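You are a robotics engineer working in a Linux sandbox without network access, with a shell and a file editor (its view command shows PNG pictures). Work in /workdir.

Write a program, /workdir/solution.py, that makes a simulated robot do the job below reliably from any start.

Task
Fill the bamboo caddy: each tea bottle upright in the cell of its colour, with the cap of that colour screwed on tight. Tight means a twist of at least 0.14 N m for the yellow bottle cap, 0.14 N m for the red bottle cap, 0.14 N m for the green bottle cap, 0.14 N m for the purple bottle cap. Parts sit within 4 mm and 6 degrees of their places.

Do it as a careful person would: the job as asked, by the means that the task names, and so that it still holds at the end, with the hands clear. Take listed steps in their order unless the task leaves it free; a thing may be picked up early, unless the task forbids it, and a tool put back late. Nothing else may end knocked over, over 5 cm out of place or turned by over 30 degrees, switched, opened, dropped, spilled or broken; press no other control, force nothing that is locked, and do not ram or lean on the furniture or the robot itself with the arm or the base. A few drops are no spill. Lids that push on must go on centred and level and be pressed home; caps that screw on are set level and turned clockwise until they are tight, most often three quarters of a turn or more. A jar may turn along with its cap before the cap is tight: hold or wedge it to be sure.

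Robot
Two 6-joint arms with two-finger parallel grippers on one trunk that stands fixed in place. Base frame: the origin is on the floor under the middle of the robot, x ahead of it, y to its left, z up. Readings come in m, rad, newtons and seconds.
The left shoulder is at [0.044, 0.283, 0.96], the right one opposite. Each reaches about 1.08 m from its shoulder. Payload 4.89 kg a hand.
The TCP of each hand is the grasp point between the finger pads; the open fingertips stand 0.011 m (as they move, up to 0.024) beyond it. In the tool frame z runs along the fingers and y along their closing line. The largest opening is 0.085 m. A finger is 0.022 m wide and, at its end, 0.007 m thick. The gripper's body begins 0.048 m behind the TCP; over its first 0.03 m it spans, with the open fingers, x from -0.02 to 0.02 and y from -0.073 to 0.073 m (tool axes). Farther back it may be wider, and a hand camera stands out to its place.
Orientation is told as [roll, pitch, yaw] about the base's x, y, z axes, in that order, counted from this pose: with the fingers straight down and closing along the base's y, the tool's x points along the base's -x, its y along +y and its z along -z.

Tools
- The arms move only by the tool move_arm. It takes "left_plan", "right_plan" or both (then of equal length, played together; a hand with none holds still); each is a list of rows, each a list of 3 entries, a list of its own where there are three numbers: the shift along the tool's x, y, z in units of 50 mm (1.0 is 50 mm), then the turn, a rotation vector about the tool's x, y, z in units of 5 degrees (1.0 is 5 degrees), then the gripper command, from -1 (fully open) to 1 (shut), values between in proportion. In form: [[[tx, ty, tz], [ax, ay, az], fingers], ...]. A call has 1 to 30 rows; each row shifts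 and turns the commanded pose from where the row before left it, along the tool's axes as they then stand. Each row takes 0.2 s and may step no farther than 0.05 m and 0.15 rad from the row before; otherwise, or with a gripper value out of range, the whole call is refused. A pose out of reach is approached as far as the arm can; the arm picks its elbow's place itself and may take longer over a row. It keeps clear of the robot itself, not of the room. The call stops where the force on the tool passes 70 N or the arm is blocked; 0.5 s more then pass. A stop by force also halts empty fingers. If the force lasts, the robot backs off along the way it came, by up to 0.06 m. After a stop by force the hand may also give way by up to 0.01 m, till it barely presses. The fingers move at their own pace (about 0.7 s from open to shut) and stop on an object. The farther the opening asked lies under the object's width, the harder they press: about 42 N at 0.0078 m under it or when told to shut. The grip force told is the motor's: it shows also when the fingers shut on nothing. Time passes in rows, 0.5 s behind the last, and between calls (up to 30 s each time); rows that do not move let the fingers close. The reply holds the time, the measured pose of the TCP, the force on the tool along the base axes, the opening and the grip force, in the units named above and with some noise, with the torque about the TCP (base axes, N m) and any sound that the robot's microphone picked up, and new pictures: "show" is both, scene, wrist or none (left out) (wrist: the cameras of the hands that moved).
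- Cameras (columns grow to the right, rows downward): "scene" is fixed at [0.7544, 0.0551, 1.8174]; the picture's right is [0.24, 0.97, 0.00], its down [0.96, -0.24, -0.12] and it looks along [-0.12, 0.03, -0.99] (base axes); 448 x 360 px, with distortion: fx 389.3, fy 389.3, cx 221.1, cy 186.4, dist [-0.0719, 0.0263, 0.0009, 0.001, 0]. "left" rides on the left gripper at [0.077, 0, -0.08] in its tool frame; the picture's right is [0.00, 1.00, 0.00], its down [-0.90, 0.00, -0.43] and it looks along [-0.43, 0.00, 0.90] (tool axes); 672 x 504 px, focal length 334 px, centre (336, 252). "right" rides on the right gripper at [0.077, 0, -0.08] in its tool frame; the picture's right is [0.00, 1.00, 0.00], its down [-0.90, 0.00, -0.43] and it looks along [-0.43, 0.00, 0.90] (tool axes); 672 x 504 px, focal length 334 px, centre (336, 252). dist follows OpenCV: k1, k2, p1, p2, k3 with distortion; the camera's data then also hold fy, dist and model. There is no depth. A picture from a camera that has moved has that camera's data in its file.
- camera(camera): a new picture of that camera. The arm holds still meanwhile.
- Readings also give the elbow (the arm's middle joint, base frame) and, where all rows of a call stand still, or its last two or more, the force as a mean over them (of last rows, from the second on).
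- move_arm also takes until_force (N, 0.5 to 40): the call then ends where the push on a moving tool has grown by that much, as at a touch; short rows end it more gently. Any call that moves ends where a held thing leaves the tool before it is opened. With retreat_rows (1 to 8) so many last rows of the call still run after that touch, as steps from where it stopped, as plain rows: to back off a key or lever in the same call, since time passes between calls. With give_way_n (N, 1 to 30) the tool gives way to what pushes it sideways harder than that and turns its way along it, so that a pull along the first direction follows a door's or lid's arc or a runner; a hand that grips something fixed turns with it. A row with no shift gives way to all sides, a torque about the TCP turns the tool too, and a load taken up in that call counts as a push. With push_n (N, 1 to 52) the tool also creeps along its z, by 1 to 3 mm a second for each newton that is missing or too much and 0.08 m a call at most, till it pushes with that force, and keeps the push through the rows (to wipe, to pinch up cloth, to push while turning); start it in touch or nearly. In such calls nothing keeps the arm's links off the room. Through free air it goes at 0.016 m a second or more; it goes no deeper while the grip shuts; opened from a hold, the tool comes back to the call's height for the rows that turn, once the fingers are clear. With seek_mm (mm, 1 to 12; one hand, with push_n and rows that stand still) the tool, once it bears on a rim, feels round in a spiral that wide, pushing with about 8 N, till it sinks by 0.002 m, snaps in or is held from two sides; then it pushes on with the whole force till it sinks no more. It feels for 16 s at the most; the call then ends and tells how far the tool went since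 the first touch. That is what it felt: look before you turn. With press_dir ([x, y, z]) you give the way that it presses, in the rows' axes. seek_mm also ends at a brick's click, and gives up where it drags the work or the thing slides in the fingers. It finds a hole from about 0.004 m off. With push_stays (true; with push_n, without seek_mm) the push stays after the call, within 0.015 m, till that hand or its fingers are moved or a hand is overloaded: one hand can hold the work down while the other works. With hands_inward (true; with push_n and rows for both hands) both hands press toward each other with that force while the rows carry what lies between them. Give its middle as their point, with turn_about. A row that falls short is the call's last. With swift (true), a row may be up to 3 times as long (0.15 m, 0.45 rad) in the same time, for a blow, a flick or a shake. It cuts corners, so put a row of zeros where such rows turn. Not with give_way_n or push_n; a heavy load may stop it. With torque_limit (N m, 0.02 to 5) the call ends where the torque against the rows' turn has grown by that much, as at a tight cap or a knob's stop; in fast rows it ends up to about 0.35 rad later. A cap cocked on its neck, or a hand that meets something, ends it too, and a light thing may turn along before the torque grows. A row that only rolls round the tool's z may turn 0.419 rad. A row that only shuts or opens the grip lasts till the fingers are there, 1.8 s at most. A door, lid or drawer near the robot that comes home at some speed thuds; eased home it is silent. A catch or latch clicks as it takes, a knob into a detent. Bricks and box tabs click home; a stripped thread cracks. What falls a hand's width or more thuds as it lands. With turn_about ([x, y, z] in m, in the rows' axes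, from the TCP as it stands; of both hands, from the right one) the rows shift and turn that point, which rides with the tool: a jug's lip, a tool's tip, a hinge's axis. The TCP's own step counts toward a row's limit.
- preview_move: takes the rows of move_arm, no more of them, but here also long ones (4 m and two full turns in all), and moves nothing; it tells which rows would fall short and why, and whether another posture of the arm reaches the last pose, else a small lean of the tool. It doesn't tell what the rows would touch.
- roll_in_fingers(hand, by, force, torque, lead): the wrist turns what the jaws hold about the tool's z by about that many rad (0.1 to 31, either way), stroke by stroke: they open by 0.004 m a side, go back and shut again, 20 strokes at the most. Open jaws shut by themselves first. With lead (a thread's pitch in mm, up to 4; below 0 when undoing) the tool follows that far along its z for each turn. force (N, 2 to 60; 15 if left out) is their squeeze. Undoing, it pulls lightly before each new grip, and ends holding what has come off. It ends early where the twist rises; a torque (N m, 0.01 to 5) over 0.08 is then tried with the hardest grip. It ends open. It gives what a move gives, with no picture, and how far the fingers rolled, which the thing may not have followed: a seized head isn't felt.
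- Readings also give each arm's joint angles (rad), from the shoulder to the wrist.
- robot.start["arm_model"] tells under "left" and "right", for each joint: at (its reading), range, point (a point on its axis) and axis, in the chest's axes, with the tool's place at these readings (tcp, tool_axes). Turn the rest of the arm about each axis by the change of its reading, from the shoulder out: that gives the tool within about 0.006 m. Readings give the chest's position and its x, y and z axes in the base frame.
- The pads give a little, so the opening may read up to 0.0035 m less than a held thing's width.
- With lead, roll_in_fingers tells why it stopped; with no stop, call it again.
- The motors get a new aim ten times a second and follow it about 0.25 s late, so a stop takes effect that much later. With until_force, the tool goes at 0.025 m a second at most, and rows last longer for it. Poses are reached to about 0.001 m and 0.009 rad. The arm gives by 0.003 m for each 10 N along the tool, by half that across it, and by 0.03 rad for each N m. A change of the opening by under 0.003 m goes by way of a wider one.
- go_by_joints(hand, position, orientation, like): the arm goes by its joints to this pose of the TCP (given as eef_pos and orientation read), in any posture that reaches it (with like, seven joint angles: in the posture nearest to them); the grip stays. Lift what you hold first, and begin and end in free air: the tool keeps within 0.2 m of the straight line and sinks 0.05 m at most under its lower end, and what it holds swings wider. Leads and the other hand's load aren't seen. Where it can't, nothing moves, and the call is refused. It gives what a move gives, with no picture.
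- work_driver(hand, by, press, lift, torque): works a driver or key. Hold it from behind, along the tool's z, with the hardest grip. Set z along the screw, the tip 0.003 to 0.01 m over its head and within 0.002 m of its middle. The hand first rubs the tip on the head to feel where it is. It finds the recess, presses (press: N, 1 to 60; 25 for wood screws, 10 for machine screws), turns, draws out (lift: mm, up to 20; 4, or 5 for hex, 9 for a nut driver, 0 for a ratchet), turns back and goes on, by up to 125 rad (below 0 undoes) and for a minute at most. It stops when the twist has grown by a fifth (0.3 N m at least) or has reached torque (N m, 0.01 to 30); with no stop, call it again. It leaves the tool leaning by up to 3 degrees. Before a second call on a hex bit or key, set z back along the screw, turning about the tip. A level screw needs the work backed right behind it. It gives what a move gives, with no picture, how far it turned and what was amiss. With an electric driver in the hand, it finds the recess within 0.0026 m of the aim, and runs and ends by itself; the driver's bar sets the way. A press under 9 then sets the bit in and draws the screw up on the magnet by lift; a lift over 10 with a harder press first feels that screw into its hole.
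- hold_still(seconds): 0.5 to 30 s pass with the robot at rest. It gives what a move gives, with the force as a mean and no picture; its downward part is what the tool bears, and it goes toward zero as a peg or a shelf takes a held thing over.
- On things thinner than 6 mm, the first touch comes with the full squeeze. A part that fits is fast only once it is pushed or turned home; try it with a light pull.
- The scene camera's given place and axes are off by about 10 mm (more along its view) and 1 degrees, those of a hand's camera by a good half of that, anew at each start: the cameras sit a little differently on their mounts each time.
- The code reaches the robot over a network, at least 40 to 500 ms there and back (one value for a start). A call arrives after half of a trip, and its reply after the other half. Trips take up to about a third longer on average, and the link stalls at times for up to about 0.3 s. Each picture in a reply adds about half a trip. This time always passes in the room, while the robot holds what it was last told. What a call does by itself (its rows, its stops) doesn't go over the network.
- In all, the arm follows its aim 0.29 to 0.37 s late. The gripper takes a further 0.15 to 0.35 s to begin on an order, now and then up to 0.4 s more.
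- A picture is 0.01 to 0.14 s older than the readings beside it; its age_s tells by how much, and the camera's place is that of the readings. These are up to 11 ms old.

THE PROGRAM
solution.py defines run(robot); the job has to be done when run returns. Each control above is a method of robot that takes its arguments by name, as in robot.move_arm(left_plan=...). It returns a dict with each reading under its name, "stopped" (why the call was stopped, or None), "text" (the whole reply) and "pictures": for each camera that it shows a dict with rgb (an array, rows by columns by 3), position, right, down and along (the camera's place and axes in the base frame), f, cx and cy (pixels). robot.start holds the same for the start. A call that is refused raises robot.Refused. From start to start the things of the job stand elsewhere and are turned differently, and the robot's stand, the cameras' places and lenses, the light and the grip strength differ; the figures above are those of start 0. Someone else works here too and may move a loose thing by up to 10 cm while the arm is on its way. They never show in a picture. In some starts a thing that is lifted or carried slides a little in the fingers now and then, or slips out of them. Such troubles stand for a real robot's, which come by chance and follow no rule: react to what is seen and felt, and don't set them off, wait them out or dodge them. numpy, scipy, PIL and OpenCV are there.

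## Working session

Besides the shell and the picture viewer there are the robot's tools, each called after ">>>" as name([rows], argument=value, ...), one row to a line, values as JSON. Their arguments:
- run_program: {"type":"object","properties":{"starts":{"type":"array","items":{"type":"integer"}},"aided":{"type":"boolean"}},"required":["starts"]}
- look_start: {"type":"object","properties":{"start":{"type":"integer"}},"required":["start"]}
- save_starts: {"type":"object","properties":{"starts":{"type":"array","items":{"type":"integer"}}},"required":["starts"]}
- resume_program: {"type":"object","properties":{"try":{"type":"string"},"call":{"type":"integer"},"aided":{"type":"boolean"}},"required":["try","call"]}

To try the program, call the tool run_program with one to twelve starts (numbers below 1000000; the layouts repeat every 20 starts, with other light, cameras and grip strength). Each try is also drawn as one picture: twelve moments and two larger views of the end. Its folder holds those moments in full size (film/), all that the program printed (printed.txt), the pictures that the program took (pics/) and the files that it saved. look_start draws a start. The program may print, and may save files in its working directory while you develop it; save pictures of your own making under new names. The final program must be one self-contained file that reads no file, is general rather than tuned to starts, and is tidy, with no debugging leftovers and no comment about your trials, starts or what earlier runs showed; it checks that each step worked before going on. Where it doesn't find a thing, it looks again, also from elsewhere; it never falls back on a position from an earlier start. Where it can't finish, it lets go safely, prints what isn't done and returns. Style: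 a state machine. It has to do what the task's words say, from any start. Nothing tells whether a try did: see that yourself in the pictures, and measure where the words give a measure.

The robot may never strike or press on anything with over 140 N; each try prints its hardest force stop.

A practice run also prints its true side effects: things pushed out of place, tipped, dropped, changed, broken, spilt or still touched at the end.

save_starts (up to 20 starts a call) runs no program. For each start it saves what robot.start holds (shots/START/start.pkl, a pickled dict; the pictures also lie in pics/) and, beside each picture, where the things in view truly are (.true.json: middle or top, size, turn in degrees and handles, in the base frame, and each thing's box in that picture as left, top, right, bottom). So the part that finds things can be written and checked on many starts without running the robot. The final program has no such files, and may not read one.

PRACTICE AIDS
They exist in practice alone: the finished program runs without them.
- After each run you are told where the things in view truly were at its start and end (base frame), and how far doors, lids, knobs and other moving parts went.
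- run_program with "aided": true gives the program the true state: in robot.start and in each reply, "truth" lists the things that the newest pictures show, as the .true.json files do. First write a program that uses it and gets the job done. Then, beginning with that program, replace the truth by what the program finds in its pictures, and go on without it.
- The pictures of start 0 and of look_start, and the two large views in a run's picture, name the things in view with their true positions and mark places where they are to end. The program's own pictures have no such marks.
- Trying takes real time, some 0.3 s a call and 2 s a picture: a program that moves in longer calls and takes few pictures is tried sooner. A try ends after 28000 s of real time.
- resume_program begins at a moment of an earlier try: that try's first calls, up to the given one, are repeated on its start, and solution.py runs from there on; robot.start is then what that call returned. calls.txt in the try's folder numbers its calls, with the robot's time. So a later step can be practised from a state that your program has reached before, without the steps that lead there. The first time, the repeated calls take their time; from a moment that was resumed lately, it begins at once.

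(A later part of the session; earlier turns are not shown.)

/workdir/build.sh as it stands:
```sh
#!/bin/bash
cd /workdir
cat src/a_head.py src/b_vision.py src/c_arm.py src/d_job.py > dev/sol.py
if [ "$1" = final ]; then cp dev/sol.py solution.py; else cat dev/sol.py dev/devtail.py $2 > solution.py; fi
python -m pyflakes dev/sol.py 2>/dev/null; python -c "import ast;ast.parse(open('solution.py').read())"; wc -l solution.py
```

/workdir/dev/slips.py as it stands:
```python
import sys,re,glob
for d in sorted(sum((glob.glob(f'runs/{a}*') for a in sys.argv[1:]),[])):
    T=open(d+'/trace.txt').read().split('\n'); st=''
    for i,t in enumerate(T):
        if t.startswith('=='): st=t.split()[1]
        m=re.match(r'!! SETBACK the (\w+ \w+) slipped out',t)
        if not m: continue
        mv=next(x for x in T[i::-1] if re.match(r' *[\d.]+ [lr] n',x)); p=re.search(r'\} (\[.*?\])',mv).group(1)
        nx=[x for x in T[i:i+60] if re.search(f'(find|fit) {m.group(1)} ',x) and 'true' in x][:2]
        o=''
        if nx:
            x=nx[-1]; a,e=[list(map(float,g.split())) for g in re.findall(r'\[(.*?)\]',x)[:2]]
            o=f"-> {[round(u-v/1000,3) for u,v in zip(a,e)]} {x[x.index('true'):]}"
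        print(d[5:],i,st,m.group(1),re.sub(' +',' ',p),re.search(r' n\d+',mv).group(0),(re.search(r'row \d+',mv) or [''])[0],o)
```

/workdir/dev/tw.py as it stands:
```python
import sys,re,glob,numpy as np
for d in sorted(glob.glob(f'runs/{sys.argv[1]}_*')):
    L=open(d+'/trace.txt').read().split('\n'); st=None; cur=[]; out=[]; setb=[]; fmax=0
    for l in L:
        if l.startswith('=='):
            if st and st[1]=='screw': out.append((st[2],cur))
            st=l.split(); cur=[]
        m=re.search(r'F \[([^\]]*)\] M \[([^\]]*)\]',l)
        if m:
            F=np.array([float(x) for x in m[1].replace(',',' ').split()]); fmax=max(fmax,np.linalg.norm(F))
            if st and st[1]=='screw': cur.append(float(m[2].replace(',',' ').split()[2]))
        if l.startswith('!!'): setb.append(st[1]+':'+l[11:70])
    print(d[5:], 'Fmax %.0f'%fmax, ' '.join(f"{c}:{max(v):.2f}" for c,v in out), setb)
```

>>> run_program(starts=[155,157,158,159,160,161,162,163,164,170,173,174], aided=false)

```text
start 155: the program ran to its end; ended at 514 s after 182 calls; force stops 0; side effects: none; picture: runs/022_start155/film.png
truly, at the start (base frame, m): bamboo bottle caddy middle [0.688, 0.014, 0.826], turned 65.0 degrees; chrysanthemum tea bottle middle [0.784, 0.27, 0.872], turned -74.0 degrees; hawthorn tea bottle middle [0.672, 0.333, 0.872], turned -82.0 degrees; mint tea bottle middle [0.675, 0.261, 0.872], turned 87.0 degrees; mulberry tea bottle middle [0.778, 0.346, 0.872], turned 111.0 degrees; yellow bottle cap middle [0.668, -0.192, 0.817], turned -86.0 degrees; red bottle cap middle [0.749, -0.262, 0.817], turned -86.0 degrees; green bottle cap middle [0.733, -0.189, 0.817], turned -113.0 degrees; purple bottle cap middle [0.673, -0.267, 0.817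], turned -86.0 degrees; cap board middle [0.708, -0.227, 0.805], turned -86.0 degrees; bottle board middle [0.728, 0.302, 0.805], turned -78.0 degrees
truly, at the end (base frame, m): bamboo bottle caddy middle [0.688, 0.014, 0.826], turned 65.0 degrees; chrysanthemum tea bottle middle [0.645, -0.079, 0.874], turned -118.0 degrees; hawthorn tea bottle middle [0.673, -0.017, 0.874], turned -118.0 degrees; mint tea bottle middle [0.702, 0.045, 0.874], turned 153.0 degrees; mulberry tea bottle middle [0.73, 0.106, 0.874], turned 152.0 degrees; yellow bottle cap middle [0.645, -0.079, 0.932], turned -33.0 degrees; red bottle cap middle [0.673, -0.017, 0.933], turned -11.0 degrees; green bottle cap middle [0.702, 0.045, 0.932], turned -50.0 degrees; purple bottle cap middle [0.73, 0.106, 0.933], turned -2.0 degrees; bottle board middle [0.728, 0.302, 0.805], turned -78.0 degrees
truly, parts that move: kitchen scale tare button slides from 0 (shut) to 2 (open) mm: -0 at the start, -0 to -0 on the way, -0 at the end; kettle switch turns from 0 (shut) to 14 (open) degrees: 0 at the start, 0 to 0 on the way, 0 at the end; kettle lid turns from 0 (shut) to 82 (open) degrees: -0 at the start, -0 to -0 on the way, -0 at the end
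All four bottles stand in their cells with their caps tight.

start 157: the program ran to its end; ended at 514 s after 195 calls; force stops 0; side effects: none; picture: runs/022_start157/film.png
truly, at the start (base frame, m): bamboo bottle caddy middle [0.702, 0.014, 0.826], turned -87.0 degrees; chrysanthemum tea bottle middle [0.791, 0.261, 0.872], turned -90.0 degrees; hawthorn tea bottle middle [0.694, 0.348, 0.872], turned -89.0 degrees; mint tea bottle middle [0.679, 0.26, 0.873], turned 72.0 degrees; mulberry tea bottle middle [0.776, 0.35, 0.872], turned 157.0 degrees; yellow bottle cap middle [0.644, -0.201, 0.817], turned -101.0 degrees; red bottle cap middle [0.723, -0.266, 0.817], turned -95.0 degrees; green bottle cap middle [0.703, -0.207, 0.817], turned -101.0 degrees; purple bottle cap middle [0.647, -0.26, 0.817], turned -95.0 degrees; cap board middle [0.688, -0.225, 0.805], turned -95.0 degrees; bottle board middle [0.746, 0.307, 0.805], turned -94.0 degrees
truly, at the end (base frame, m): bamboo bottle caddy middle [0.702, 0.014, 0.826], turned -87.0 degrees; chrysanthemum tea bottle middle [0.696, 0.116, 0.874], turned -180.0 degrees; hawthorn tea bottle middle [0.7, 0.048, 0.874], turned -180.0 degrees; mint tea bottle middle [0.704, -0.02, 0.874], turned -90.0 degrees; mulberry tea bottle middle [0.708, -0.088, 0.874], turned 91.0 degrees; yellow bottle cap middle [0.696, 0.116, 0.933], turned -63.0 degrees; red bottle cap middle [0.7, 0.048, 0.933], turned 12.0 degrees; green bottle cap middle [0.704, -0.02, 0.933], turned -27.0 degrees; purple bottle cap middle [0.708, -0.088, 0.933], turned -23.0 degrees; cap board middle [0.688, -0.225, 0.805], turned -95.0 degrees
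truly, parts that move: kitchen scale tare button slides from 0 (shut) to 2 (open) mm: -0 at the start, -0 to -0 on the way, -0 at the end; kettle switch turns from 0 (shut) to 14 (open) degrees: 0 at the start, 0 to 0 on the way, 0 at the end; kettle lid turns from 0 (shut) to 82 (open) degrees: -0 at the start, -0 to -0 on the way, -0 at the end
All four bottles stand in their cells with their caps tight.

start 158: the program ran to its end; ended at 553 s after 192 calls; force stops 0; side effects: none; picture: runs/022_start158/film.png
truly, at the start (base frame, m): bamboo bottle caddy middle [0.616, 0.096, 0.826], turned -67.0 degrees; chrysanthemum tea bottle middle [0.672, 0.321, 0.874], turned 36.0 degrees; hawthorn tea bottle middle [0.555, 0.404, 0.874], turned -97.0 degrees; mint tea bottle middle [0.593, 0.299, 0.874], turned 98.0 degrees; mulberry tea bottle middle [0.648, 0.391, 0.872], turned -32.0 degrees; yellow bottle cap middle [0.535, -0.13, 0.819], turned 0.0 degrees; red bottle cap middle [0.611, -0.226, 0.817], turned -89.0 degrees; green bottle cap middle [0.609, -0.15, 0.817], turned -89.0 degrees; purple bottle cap middle [0.548, -0.242, 0.818], turned -108.0 degrees; cap board middle [0.572, -0.189, 0.805], turned -89.0 degrees; bottle board middle [0.605, 0.361, 0.805], turned -74.0 degrees; kitchen scale tare button middle [0.764, -0.22, 0.819], slid to -0.0 (shut 0.0, open 0.002); rock sugar tub middle [0.85, 0.24, 0.835], turned -87.0 degrees; kitchen scale middle [0.85, -0.165, 0.809], turned -90.0 degrees
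truly, at the end (base frame, m): bamboo bottle caddy middle [0.616, 0.096, 0.826], turned -68.0 degrees; chrysanthemum tea bottle middle [0.577, 0.19, 0.874], turned -71.0 degrees; hawthorn tea bottle middle [0.604, 0.127, 0.874], turned -159.0 degrees; mint tea bottle middle [0.629, 0.064, 0.874], turned 19.0 degrees; mulberry tea bottle middle [0.655, 0.001, 0.874], turned -71.0 degrees; yellow bottle cap middle [0.577, 0.19, 0.933], turned 78.0 degrees; red bottle cap middle [0.604, 0.127, 0.933], turned -1.0 degrees; green bottle cap middle [0.629, 0.064, 0.933], turned -14.0 degrees; purple bottle cap middle [0.655, 0.001, 0.933], turned -31.0 degrees; bottle board middle [0.605, 0.361, 0.805], turned -74.0 degrees; cap board middle [0.572, -0.189, 0.805], turned -89.0 degrees
truly, parts that move: kitchen scale tare button slides from 0 (shut) to 2 (open) mm: -0 at the start, -0 to -0 on the way, -0 at the end; kettle switch turns from 0 (shut) to 14 (open) degrees: 0 at the start, 0 to 0 on the way, 0 at the end
All four bottles stand in their cells with their caps tight.

start 159: the program ran to its end; ended at 734 s after 250 calls; force stops 0; side effects: none; picture: runs/022_start159/film.png
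truly, at the start (base frame, m): bamboo bottle caddy middle [0.832, 0.086, 0.826], turned -88.0 degrees; chrysanthemum tea bottle middle [0.807, 0.283, 0.873], turned -149.0 degrees; hawthorn tea bottle middle [0.743, 0.385, 0.872], turned -100.0 degrees; mint tea bottle middle [0.72, 0.292, 0.873], turned 57.0 degrees; mulberry tea bottle middle [0.822, 0.356, 0.872], turned 93.0 degrees; yellow bottle cap middle [0.785, -0.127, 0.817], turned -81.0 degrees; red bottle cap middle [0.866, -0.207, 0.818], turned -56.0 degrees; green bottle cap middle [0.87, -0.099, 0.819], turned 116.0 degrees; purple bottle cap middle [0.797, -0.202, 0.817], turned -81.0 degrees; cap board middle [0.828, -0.159, 0.805], turned -81.0 degrees
truly, at the end (base frame, m): bamboo bottle caddy middle [0.832, 0.086, 0.826], turned -88.0 degrees; chrysanthemum tea bottle middle [0.83, 0.188, 0.874], turned 88.0 degrees; hawthorn tea bottle middle [0.831, 0.12, 0.874], turned 178.0 degrees; mint tea bottle middle [0.833, 0.053, 0.874], turned -2.0 degrees; mulberry tea bottle middle [0.835, -0.015, 0.874], turned 179.0 degrees; yellow bottle cap middle [0.83, 0.188, 0.932], turned -3.0 degrees; red bottle cap middle [0.831, 0.12, 0.932], turned 35.0 degrees; green bottle cap middle [0.833, 0.052, 0.933], turned 129.0 degrees; purple bottle cap middle [0.835, -0.015, 0.933], turned -21.0 degrees
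truly, parts that move: kitchen scale tare button slides from 0 (shut) to 2 (open) mm: -0 at the start, -0 to -0 on the way, -0 at the end; kettle switch turns from 0 (shut) to 14 (open) degrees: 0 at the start, 0 to 0 on the way, 0 at the end
All four bottles stand in their cells with their caps tight.

start 160: the program ran to its end; ended at 679 s after 224 calls; force stops 0; side effects: none; picture: runs/022_start160/film.png
truly, at the start (base frame, m): bamboo bottle caddy middle [0.768, 0.039, 0.826], turned -116.0 degrees; chrysanthemum tea bottle middle [0.798, 0.273, 0.872], turned -74.0 degrees; hawthorn tea bottle middle [0.686, 0.336, 0.872], turned -82.0 degrees; mint tea bottle middle [0.7, 0.261, 0.872], turned 24.0 degrees; mulberry tea bottle middle [0.78, 0.357, 0.872], turned -82.0 degrees; yellow bottle cap middle [0.7, -0.195, 0.817], turned -76.0 degrees; red bottle cap middle [0.794, -0.229, 0.817], turned 102.0 degrees; green bottle cap middle [0.774, -0.177, 0.817], turned -76.0 degrees; purple bottle cap middle [0.718, -0.269, 0.817], turned -76.0 degrees; cap board middle [0.746, -0.223, 0.805], turned -76.0 degrees
truly, at the end (base frame, m): bamboo bottle caddy middle [0.767, 0.042, 0.826], turned -116.0 degrees; chrysanthemum tea bottle middle [0.811, 0.134, 0.874], turned 61.0 degrees; hawthorn tea bottle middle [0.782, 0.073, 0.874], turned -28.0 degrees; mint tea bottle middle [0.752, 0.011, 0.874], turned 151.0 degrees; mulberry tea bottle middle [0.723, -0.05, 0.874], turned 151.0 degrees; yellow bottle cap middle [0.811, 0.134, 0.933], turned -18.0 degrees; red bottle cap middle [0.782, 0.073, 0.932], turned -161.0 degrees; green bottle cap middle [0.752, 0.011, 0.932], turned -20.0 degrees; purple bottle cap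 middle [0.723, -0.05, 0.933], turned -6.0 degrees; bottle board middle [0.742, 0.304, 0.805], turned -78.0 degrees
truly, parts that move: kitchen scale tare button slides from 0 (shut) to 2 (open) mm: -0 at the start, -0 to -0 on the way, -0 at the end; kettle switch turns from 0 (shut) to 14 (open) degrees: 0 at the start, 0 to 0 on the way, 0 at the end; kettle lid turns from 0 (shut) to 82 (open) degrees: -0 at the start, -0 to -0 on the way, -0 at the end
All four bottles stand in their cells with their caps tight.

start 161: the program ran to its end; ended at 500 s after 180 calls; force stops 0; side effects: none; picture: runs/022_start161/film.png
truly, at the start (base frame, m): bamboo bottle caddy middle [0.615, -0.031, 0.826], turned -126.0 degrees; chrysanthemum tea bottle middle [0.684, 0.195, 0.872], turned -90.0 degrees; hawthorn tea bottle middle [0.595, 0.288, 0.872], turned -98.0 degrees; mint tea bottle middle [0.588, 0.202, 0.872], turned -90.0 degrees; mulberry tea bottle middle [0.691, 0.281, 0.872], turned -98.0 degrees; yellow bottle cap middle [0.654, -0.227, 0.817], turned -91.0 degrees; red bottle cap middle [0.728, -0.305, 0.817], turned -91.0 degrees; green bottle cap middle [0.73, -0.229, 0.817], turned -91.0 degrees; purple bottle cap middle [0.652, -0.303, 0.817], turned -91.0 degrees; cap board middle [0.691, -0.266, 0.805], turned -91.0 degrees; bottle board middle [0.64, 0.242, 0.805], turned -94.0 degrees; kitchen scale tare button middle [0.814, -0.32, 0.819], slid to -0.0 (shut 0.0, open 0.002); kitchen scale middle [0.9, -0.265, 0.809], turned -90.0 degrees
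truly, at the end (base frame, m): bamboo bottle caddy middle [0.615, -0.032, 0.826], turned -126.0 degrees; chrysanthemum tea bottle middle [0.675, 0.051, 0.874], turned 51.0 degrees; hawthorn tea bottle middle [0.635, -0.004, 0.874], turned -129.0 degrees; mint tea bottle middle [0.595, -0.059, 0.874], turned -39.0 degrees; mulberry tea bottle middle [0.555, -0.114, 0.874], turned 141.0 degrees; yellow bottle cap middle [0.675, 0.051, 0.932], turned -14.0 degrees; red bottle cap middle [0.635, -0.004, 0.933], turned -15.0 degrees; green bottle cap middle [0.595, -0.059, 0.933], turned -17.0 degrees; purple bottle cap middle [0.555, -0.114, 0.933], turned -21.0 degrees; bottle board middle [0.64, 0.242, 0.805], turned -94.0 degrees; cap board middle [0.691, -0.266, 0.805], turned -91.0 degrees
truly, parts that move: kitchen scale tare button slides from 0 (shut) to 2 (open) mm: -0 at the start, -0 to -0 on the way, -0 at the end; kettle switch turns from 0 (shut) to 14 (open) degrees: 0 at the start, 0 to 0 on the way, 0 at the end
All four bottles stand in their cells with their caps tight.

start 162: the program ran to its end; ended at 734 s after 237 calls; force stops 0; side effects: none; picture: runs/022_start162/film.png
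truly, at the start (base frame, m): bamboo bottle caddy middle [0.825, 0.063, 0.826], turned -89.0 degrees; chrysanthemum tea bottle middle [0.815, 0.345, 0.872], turned 119.0 degrees; hawthorn tea bottle middle [0.712, 0.38, 0.872], turned -70.0 degrees; mint tea bottle middle [0.716, 0.309, 0.872], turned -72.0 degrees; mulberry tea bottle middle [0.799, 0.418, 0.872], turned -80.0 degrees; yellow bottle cap middle [0.713, -0.14, 0.818], turned 130.0 degrees; red bottle cap middle [0.818, -0.211, 0.817], turned -134.0 degrees; green bottle cap middle [0.783, -0.138, 0.817], turned -18.0 degrees; purple bottle cap middle [0.732, -0.216, 0.817], turned -89.0 degrees; cap board middle [0.769, -0.177, 0.805], turned -89.0 degrees; bottle board middle [0.763, 0.364, 0.805], turned -76.0 degrees; kitchen scale tare button middle [0.914, -0.22, 0.819], slid to -0.0 (shut 0.0, open 0.002)
truly, at the end (base frame, m): bamboo bottle caddy middle [0.825, 0.063, 0.826], turned -89.0 degrees; chrysanthemum tea bottle middle [0.823, 0.165, 0.874], turned 88.0 degrees; hawthorn tea bottle middle [0.824, 0.097, 0.874], turned 178.0 degrees; mint tea bottle middle [0.825, 0.029, 0.874], turned -92.0 degrees; mulberry tea bottle middle [0.826, -0.039, 0.874], turned -2.0 degrees; yellow bottle cap middle [0.823, 0.165, 0.932], turned -160.0 degrees; red bottle cap middle [0.824, 0.097, 0.932], turned -44.0 degrees; green bottle cap middle [0.825, 0.029, 0.933], turned 68.0 degrees; purple bottle cap middle [0.826, -0.039, 0.933], turned -16.0 degrees
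truly, parts that move: kitchen scale tare button slides from 0 (shut) to 2 (open) mm: -0 at the start, -0 to -0 on the way, -0 at the end; kettle switch turns from 0 (shut) to 14 (open) degrees: 0 at the start, 0 to 0 on the way, 0 at the end; kettle lid turns from 0 (shut) to 82 (open) degrees: -0 at the start, -0 to -0 on the way, -0 at the end
All four bottles stand in their cells with their caps tight.

start 163: the program ran to its end; ended at 568 s after 195 calls; force stops 0; side effects: none; picture: runs/022_start163/film.png
truly, at the start (base frame, m): bamboo bottle caddy middle [0.729, 0.025, 0.826], turned -88.0 degrees; chrysanthemum tea bottle middle [0.773, 0.26, 0.872], turned -82.0 degrees; hawthorn tea bottle middle [0.661, 0.342, 0.872], turned -172.0 degrees; mint tea bottle middle [0.683, 0.245, 0.873], turned -139.0 degrees; mulberry tea bottle middle [0.767, 0.345, 0.872], turned -90.0 degrees; yellow bottle cap middle [0.62, -0.167, 0.819], turned -72.0 degrees; red bottle cap middle [0.697, -0.257, 0.817], turned -87.0 degrees; green bottle cap middle [0.693, -0.182, 0.817], turned -87.0 degrees; purple bottle cap middle [0.621, -0.261, 0.817], turned -87.0 degrees; cap board middle [0.657, -0.221, 0.805], turned -87.0 degrees; bottle board middle [0.722, 0.299, 0.805], turned -86.0 degrees; kitchen scale tare button middle [0.864, -0.27, 0.819], slid to -0.0 (shut 0.0, open 0.002)
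truly, at the end (base frame, m): bamboo bottle caddy middle [0.729, 0.025, 0.826], turned -88.0 degrees; chrysanthemum tea bottle middle [0.725, 0.127, 0.874], turned -91.0 degrees; hawthorn tea bottle middle [0.727, 0.059, 0.874], turned 90.0 degrees; mint tea bottle middle [0.73, -0.009, 0.874], turned 89.0 degrees; mulberry tea bottle middle [0.733, -0.077, 0.874], turned 179.0 degrees; yellow bottle cap middle [0.725, 0.127, 0.933], turned 11.0 degrees; red bottle cap middle [0.727, 0.059, 0.933], turned -4.0 degrees; green bottle cap middle [0.73, -0.009, 0.933], turned -24.0 degrees; purple bottle cap middle [0.733, -0.077, 0.933], turned -16.0 degrees; cap board middle [0.657, -0.221, 0.805], turned -87.0 degrees; bottle board middle [0.722, 0.299, 0.805], turned -86.0 degrees
truly, parts that move: kitchen scale tare button slides from 0 (shut) to 2 (open) mm: -0 at the start, -0 to -0 on the way, -0 at the end; kettle switch turns from 0 (shut) to 14 (open) degrees: 0 at the start, 0 to 0 on the way, 0 at the end; kettle lid turns from 0 (shut) to 82 (open) degrees: -0 at the start, -0 to -0 on the way, -0 at the end
All four bottles stand in their cells with their caps tight.

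start 164: the program ran to its end; ended at 584 s after 202 calls; force stops 0; side effects: none; picture: runs/022_start164/film.png
truly, at the start (base frame, m): bamboo bottle caddy middle [0.747, 0.037, 0.826], turned -133.0 degrees; chrysanthemum tea bottle middle [0.835, 0.327, 0.872], turned -78.0 degrees; hawthorn tea bottle middle [0.747, 0.403, 0.872], turned -105.0 degrees; mint tea bottle middle [0.766, 0.323, 0.872], turned 7.0 degrees; mulberry tea bottle middle [0.824, 0.412, 0.872], turned -86.0 degrees; yellow bottle cap middle [0.741, -0.152, 0.817], turned -90.0 degrees; red bottle cap middle [0.817, -0.228, 0.817], turned -90.0 degrees; green bottle cap middle [0.834, -0.165, 0.818], turned 77.0 degrees; purple bottle cap middle [0.741, -0.228, 0.817], turned -90.0 degrees; bottle board middle [0.782, 0.363, 0.805], turned -82.0 degrees; cap board middle [0.779, -0.19, 0.805], turned -90.0 degrees
truly, at the end (base frame, m): bamboo bottle caddy middle [0.747, 0.037, 0.826], turned -134.0 degrees; chrysanthemum tea bottle middle [0.818, 0.111, 0.874], turned -46.0 degrees; hawthorn tea bottle middle [0.771, 0.061, 0.874], turned -137.0 degrees; mint tea bottle middle [0.724, 0.012, 0.874], turned 44.0 degrees; mulberry tea bottle middle [0.677, -0.037, 0.874], turned -47.0 degrees; yellow bottle cap middle [0.818, 0.111, 0.933], turned -28.0 degrees; red bottle cap middle [0.771, 0.061, 0.933], turned -15.0 degrees; green bottle cap middle [0.724, 0.012, 0.933], turned 138.0 degrees; purple bottle cap middle [0.677, -0.037, 0.932], turned -19.0 degrees
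truly, parts that move: kitchen scale tare button slides from 0 (shut) to 2 (open) mm: -0 at the start, -0 to -0 on the way, -0 at the end; kettle switch turns from 0 (shut) to 14 (open) degrees: 0 at the start, 0 to 0 on the way, 0 at the end
All four bottles stand in their cells with their caps tight.

start 170: the program ran to its end; ended at 657 s after 233 calls; force stops 0; side effects: none; picture: runs/022_start170/film.png
truly, at the start (base frame, m): bamboo bottle caddy middle [0.843, -0.047, 0.826], turned -89.0 degrees; chrysanthemum tea bottle middle [0.875, 0.184, 0.874], turned -172.0 degrees; hawthorn tea bottle middle [0.772, 0.287, 0.872], turned -102.0 degrees; mint tea bottle middle [0.795, 0.197, 0.872], turned 30.0 degrees; mulberry tea bottle middle [0.885, 0.252, 0.873], turned -9.0 degrees; yellow bottle cap middle [0.714, -0.243, 0.817], turned -90.0 degrees; red bottle cap middle [0.79, -0.319, 0.817], turned -90.0 degrees; green bottle cap middle [0.79, -0.243, 0.817], turned -90.0 degrees; purple bottle cap middle [0.714, -0.319, 0.817], turned -90.0 degrees; cap board middle [0.752, -0.281, 0.805], turned -90.0 degrees
truly, at the end (base frame, m): bamboo bottle caddy middle [0.842, -0.047, 0.826], turned -89.0 degrees; chrysanthemum tea bottle middle [0.841, 0.055, 0.874], turned 179.0 degrees; hawthorn tea bottle middle [0.842, -0.013, 0.874], turned -2.0 degrees; mint tea bottle middle [0.843, -0.081, 0.874], turned -2.0 degrees; mulberry tea bottle middle [0.844, -0.149, 0.874], turned 88.0 degrees; yellow bottle cap middle [0.841, 0.055, 0.933], turned 0.0 degrees; red bottle cap middle [0.842, -0.013, 0.933], turned -20.0 degrees; green bottle cap middle [0.843, -0.081, 0.933], turned -38.0 degrees; purple bottle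 cap middle [0.844, -0.149, 0.933], turned -28.0 degrees
truly, parts that move: kitchen scale tare button slides from 0 (shut) to 2 (open) mm: -0 at the start, -0 to -0 on the way, -0 at the end; kettle switch turns from 0 (shut) to 14 (open) degrees: 0 at the start, 0 to 0 on the way, 0 at the end
All four bottles stand in their cells with their caps tight.

start 173: the program ran to its end; ended at 636 s after 230 calls; force stops 0; side effects: none; picture: runs/022_start173/film.png
truly, at the start (base frame, m): bamboo bottle caddy middle [0.801, -0.026, 0.826], turned -94.0 degrees; chrysanthemum tea bottle middle [0.816, 0.211, 0.872], turned -122.0 degrees; hawthorn tea bottle middle [0.774, 0.31, 0.872], turned -11.0 degrees; mint tea bottle middle [0.721, 0.244, 0.872], turned -117.0 degrees; mulberry tea bottle middle [0.848, 0.268, 0.872], turned -125.0 degrees; yellow bottle cap middle [0.704, -0.243, 0.817], turned -81.0 degrees; red bottle cap middle [0.791, -0.306, 0.817], turned -81.0 degrees; green bottle cap middle [0.779, -0.231, 0.817], turned -81.0 degrees; purple bottle cap middle [0.706, -0.333, 0.819], turned 23.0 degrees; bottle board middle [0.785, 0.256, 0.805], turned -121.0 degrees; cap board middle [0.747, -0.274, 0.805], turned -81.0 degrees
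truly, at the end (base frame, m): bamboo bottle caddy middle [0.801, -0.026, 0.826], turned -94.0 degrees; chrysanthemum tea bottle middle [0.809, 0.076, 0.874], turned 83.0 degrees; hawthorn tea bottle middle [0.803, 0.008, 0.874], turned -97.0 degrees; mint tea bottle middle [0.798, -0.059, 0.874], turned 173.0 degrees; mulberry tea bottle middle [0.793, -0.127, 0.874], turned -97.0 degrees; yellow bottle cap middle [0.809, 0.076, 0.933], turned 4.0 degrees; red bottle cap middle [0.803, 0.008, 0.932], turned -10.0 degrees; green bottle cap middle [0.798, -0.059, 0.933], turned -13.0 degrees; purple bottle cap middle [0.793, -0.127, 0.933], turned 89.0 degrees
truly, parts that move: kitchen scale tare button slides from 0 (shut) to 2 (open) mm: -0 at the start, -0 to -0 on the way, -0 at the end; kettle switch turns from 0 (shut) to 14 (open) degrees: 0 at the start, 0 to 0 on the way, 0 at the end; kettle lid turns from 0 (shut) to 82 (open) degrees: -0 at the start, -0 to -0 on the way, -0 at the end
All four bottles stand in their cells with their caps tight.

start 174: the program ran to its end; ended at 530 s after 193 calls; force stops 0; side effects: none; picture: runs/022_start174/film.png
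truly, at the start (base frame, m): bamboo bottle caddy middle [0.767, -0.096, 0.826], turned -95.0 degrees; chrysanthemum tea bottle middle [0.76, 0.165, 0.872], turned -70.0 degrees; hawthorn tea bottle middle [0.644, 0.221, 0.872], turned -78.0 degrees; mint tea bottle middle [0.668, 0.139, 0.872], turned -70.0 degrees; mulberry tea bottle middle [0.736, 0.248, 0.872], turned -78.0 degrees; yellow bottle cap middle [0.672, -0.307, 0.817], turned -86.0 degrees; red bottle cap middle [0.754, -0.377, 0.817], turned -86.0 degrees; green bottle cap middle [0.748, -0.301, 0.817], turned -86.0 degrees; purple bottle cap middle [0.692, -0.391, 0.817], turned -26.0 degrees; bottle board middle [0.702, 0.193, 0.805], turned -74.0 degrees; cap board middle [0.713, -0.342, 0.805], turned -86.0 degrees; kitchen scale tare button middle [0.864, -0.37, 0.819], slid to -0.0 (shut 0.0, open 0.002)
truly, at the end (base frame, m): bamboo bottle caddy middle [0.767, -0.096, 0.826], turned -95.0 degrees; chrysanthemum tea bottle middle [0.775, 0.005, 0.874], turned -98.0 degrees; hawthorn tea bottle middle [0.77, -0.063, 0.874], turned -98.0 degrees; mint tea bottle middle [0.764, -0.13, 0.874], turned -8.0 degrees; mulberry tea bottle middle [0.758, -0.198, 0.874], turned -98.0 degrees; yellow bottle cap middle [0.775, 0.005, 0.933], turned -12.0 degrees; red bottle cap middle [0.77, -0.063, 0.932], turned -18.0 degrees; green bottle cap middle [0.764, -0.13, 0.932], turned -27.0 degrees; purple bottle cap middle [0.758, -0.198, 0.933], turned 47.0 degrees; cap board middle [0.713, -0.342, 0.805], turned -86.0 degrees
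truly, parts that move: kitchen scale tare button slides from 0 (shut) to 2 (open) mm: -0 at the start, -0 to -0 on the way, -0 at the end; kettle switch turns from 0 (shut) to 14 (open) degrees: 0 at the start, 0 to 0 on the way, 0 at the end; kettle lid turns from 0 (shut) to 82 (open) degrees: -0 at the start, -0 to -0 on the way, -0 at the end
All four bottles stand in their cells with their caps tight.
```

```bash
cd /workdir && mkdir -p dev/v021 && cp src/* dev/v021/ && python dev/tw.py 022
```

```text
022_start155 Fmax 8 purple:0.21 red:0.22 yellow:0.24 green:0.23 []
022_start157 Fmax 7 red:0.24 green:0.23 yellow:0.22 purple:0.21 []
022_start158 Fmax 7 yellow:0.21 green:0.26 purple:0.22 red:0.22 []
022_start159 Fmax 7 red:0.25 purple:0.21 green:0.23 yellow:0.25 ['grasp:the yellow cap is not seen where it was']
022_start160 Fmax 8 purple:0.23 yellow:0.27 red:0.22 green:0.24 []
022_start161 Fmax 7 purple:0.24 red:0.22 green:0.26 yellow:0.27 []
022_start162 Fmax 7 yellow:0.25 red:0.23 purple:0.22 green:0.23 []
022_start163 Fmax 7 purple:0.21 yellow:0.21 green:0.21 red:0.21 ['grasp:the red cap is not seen where it was']
022_start164 Fmax 7 yellow:0.25 purple:0.24 green:0.22 red:0.24 []
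022_start170 Fmax 7 red:0.23 purple:0.21 yellow:0.22 green:0.21 []
022_start173 Fmax 7 red:0.27 yellow:0.22 purple:0.23 green:0.23 []
022_start174 Fmax 7 yellow:0.21 green:0.26 purple:0.23 red:0.24 []
```

```bash
cd /workdir && ls runs | tail -3 && diff -r src dev/v021 && echo "sources unchanged" && ./build.sh final && awk '{ if (length($0)>120) print FILENAME":"FNR":"$0 }' solution.py; grep -n "open(\|pickle\|truth\|_t(\|trace" solution.py; tail -22 solution.py; python dev/slips.py 021; python dev/slips.py 022
```

```text
022_start170
022_start173
022_start174
sources unchanged
1568 solution.py
        self.report()

    def abandon(self):
        """Lowers what the hand still holds until it rests on something, lets go and draws back."""
        arm = self.arm
        load, arm.load = arm.load, None
            if load and arm.lower(TABLE, 4):
                arm.move(opening=load.WIDTH + 0.017)
            arm.move(arm.above(TRAVEL_HEIGHT + 0.03), step=0.02)
        self.report()

    def report(self):
        left = [piece.name for piece in self.pieces if not piece.home]
        if left:
            print('Not done: ' + ', '.join(left))
        else:
            print('All four bottles stand in their cells with their caps tight.')


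def run(robot):
    Job(robot).run()
021_start146 251 grasp yellow cap [0.6744, -0.1373, 0.9859]  n10 row 10 
021_start148 256 set_down red cap [0.6757, 0.0025, 0.9908]  n11 row 11 
021_start149 100 grasp yellow bottle [0.843, 0.3312, 1.0199]  n10 row 8 
021_start150 70 set_down red bottle [0.7138, 0.001, 1.0445]  n12 row 12 
021_start153 123 grasp purple bottle [0.657, 0.0011, 1.0393]  n10 row 10 
021_start153 230 grasp red bottle [0.774, 0.3092, 1.0038]  n10 row 7 
021_start153 351 grasp purple bottle [0.6591, -0.0025, 1.016]  n10 row 8 
021_start153 379 insert purple bottle [0.8014, -0.0255, 1.0438]  n8 row 8 
021_start154 174 set_down purple bottle [0.6138, -0.0005, 0.9962]  n29 row 12 
```

```bash
cd /workdir && grep -n "caddy \[\|^== \(insert\|seat\|screw\|inspect\)\|fit .* bottle .* 0.87\|seek" runs/022_start160/trace.txt | sed -e 's/  */ /g' | cut -c1-110 | head -50
```

```text
8: caddy [0.7681 0.0361 0.801 ] 63.99 [1.] None None
9: caddy [0.7705 0.0278 0.7881] 63.98 [0.84] None None
10: caddy [0.7739 0.0473 0.8003] 63.98 [0.64] None None
11: caddy [0.7554 0.0077 0.7987] 63.98 [0.61] None None
12: caddy [0.7821 0.0631 0.7993] 63.99 [0.58] None None
21: caddy [0.7678 0.0392 0.8 ] -116.46 [1. 0.99 0.99 0.99 0.99] None [ 0.0016 -0.002 -0.0002 -0.0001 0.0008 0.
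26: caddy [0.7733 0.0423 0.801 ] -116.98 [1.] None None
27: caddy [0.7844 0.0611 0.798 ] -116.99 [0.63] None None
28: caddy [0.7733 0.0422 0.801 ] -116.97 [1.] None None
29: caddy [0.7883 0.0705 0.7997] -116.98 [0.6] None None
30: caddy [0.7619 0.0188 0.7999] -116.98 [0.63] None None
39: caddy [0.7678 0.0394 0.8 ] -116.4 [1. 1. 0.98 0.99 0.99] None [-0.0032 -0.0037 -0.0014 -0.0006 -0.0023 -0.
61: fit green bottle 0.75 at [0.7004 0.2605 0.8714] tilt 0.3
69:== insert green bottle left
72: caddy [0.7675 0.0393 0.8 ] -116.45 [0.99] None None
86: fit green bottle 0.65 at [0.7533 0.0081 0.874 ] tilt 0.0
96: fit red bottle 0.89 at [0.6864 0.3365 0.8713] tilt 0.2
104:== insert red bottle left
107: caddy [0.7679 0.0393 0.8 ] -116.42 [0.95] None None
120: fit red bottle 0.63 at [0.7832 0.0684 0.874 ] tilt 0.0
131: fit yellow bottle 0.89 at [0.7978 0.2722 0.8722] tilt 0.1
138:== insert yellow bottle left
141: caddy [0.7682 0.0394 0.8 ] -116.37 [0.94] None None
150: 189.5 l n3 {'push_n': 10, 'seek_mm': 5} [0.8092, 0.1327, 0.8994] [-0.012, -0.005, 1.101] F [2.7, -1.6, 5.
155: fit yellow bottle 0.77 at [0.8102 0.1334 0.874 ] tilt 0.1
158: caddy [0.7668 0.042 0.8 ] -115.61 [0.86] None None
159: fit yellow bottle 0.85 at [0.8101 0.1337 0.874 ] tilt 0.1
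169: fit purple bottle 0.85 at [0.7803 0.3568 0.8711] tilt 0.2
177:== insert purple bottle left
180: caddy [0.7663 0.0418 0.8 ] -115.58 [0.88] None None
195: fit purple bottle 0.64 at [ 0.7221 -0.0511 0.874 ] tilt 0.0
213:== seat purple cap right
216: fit purple bottle 0.8 at [ 0.7224 -0.0511 0.874 ] tilt 0.0
226:== screw purple cap right
288:== seat yellow cap left
291: fit yellow bottle 0.85 at [0.8102 0.1334 0.874 ] tilt 0.0
301:== screw yellow cap left
365:== seat red cap left
368: fit red bottle 0.78 at [0.7817 0.0711 0.874 ] tilt 0.0
382:== screw red cap left
421:== seat green cap right
424: fit green bottle 0.48 at [0.7523 0.0101 0.874 ] tilt 0.0
433:== screw green cap right
455:== inspect None right
458: caddy [0.7668 0.0413 0.8 ] -115.7 [0.81] None None
```

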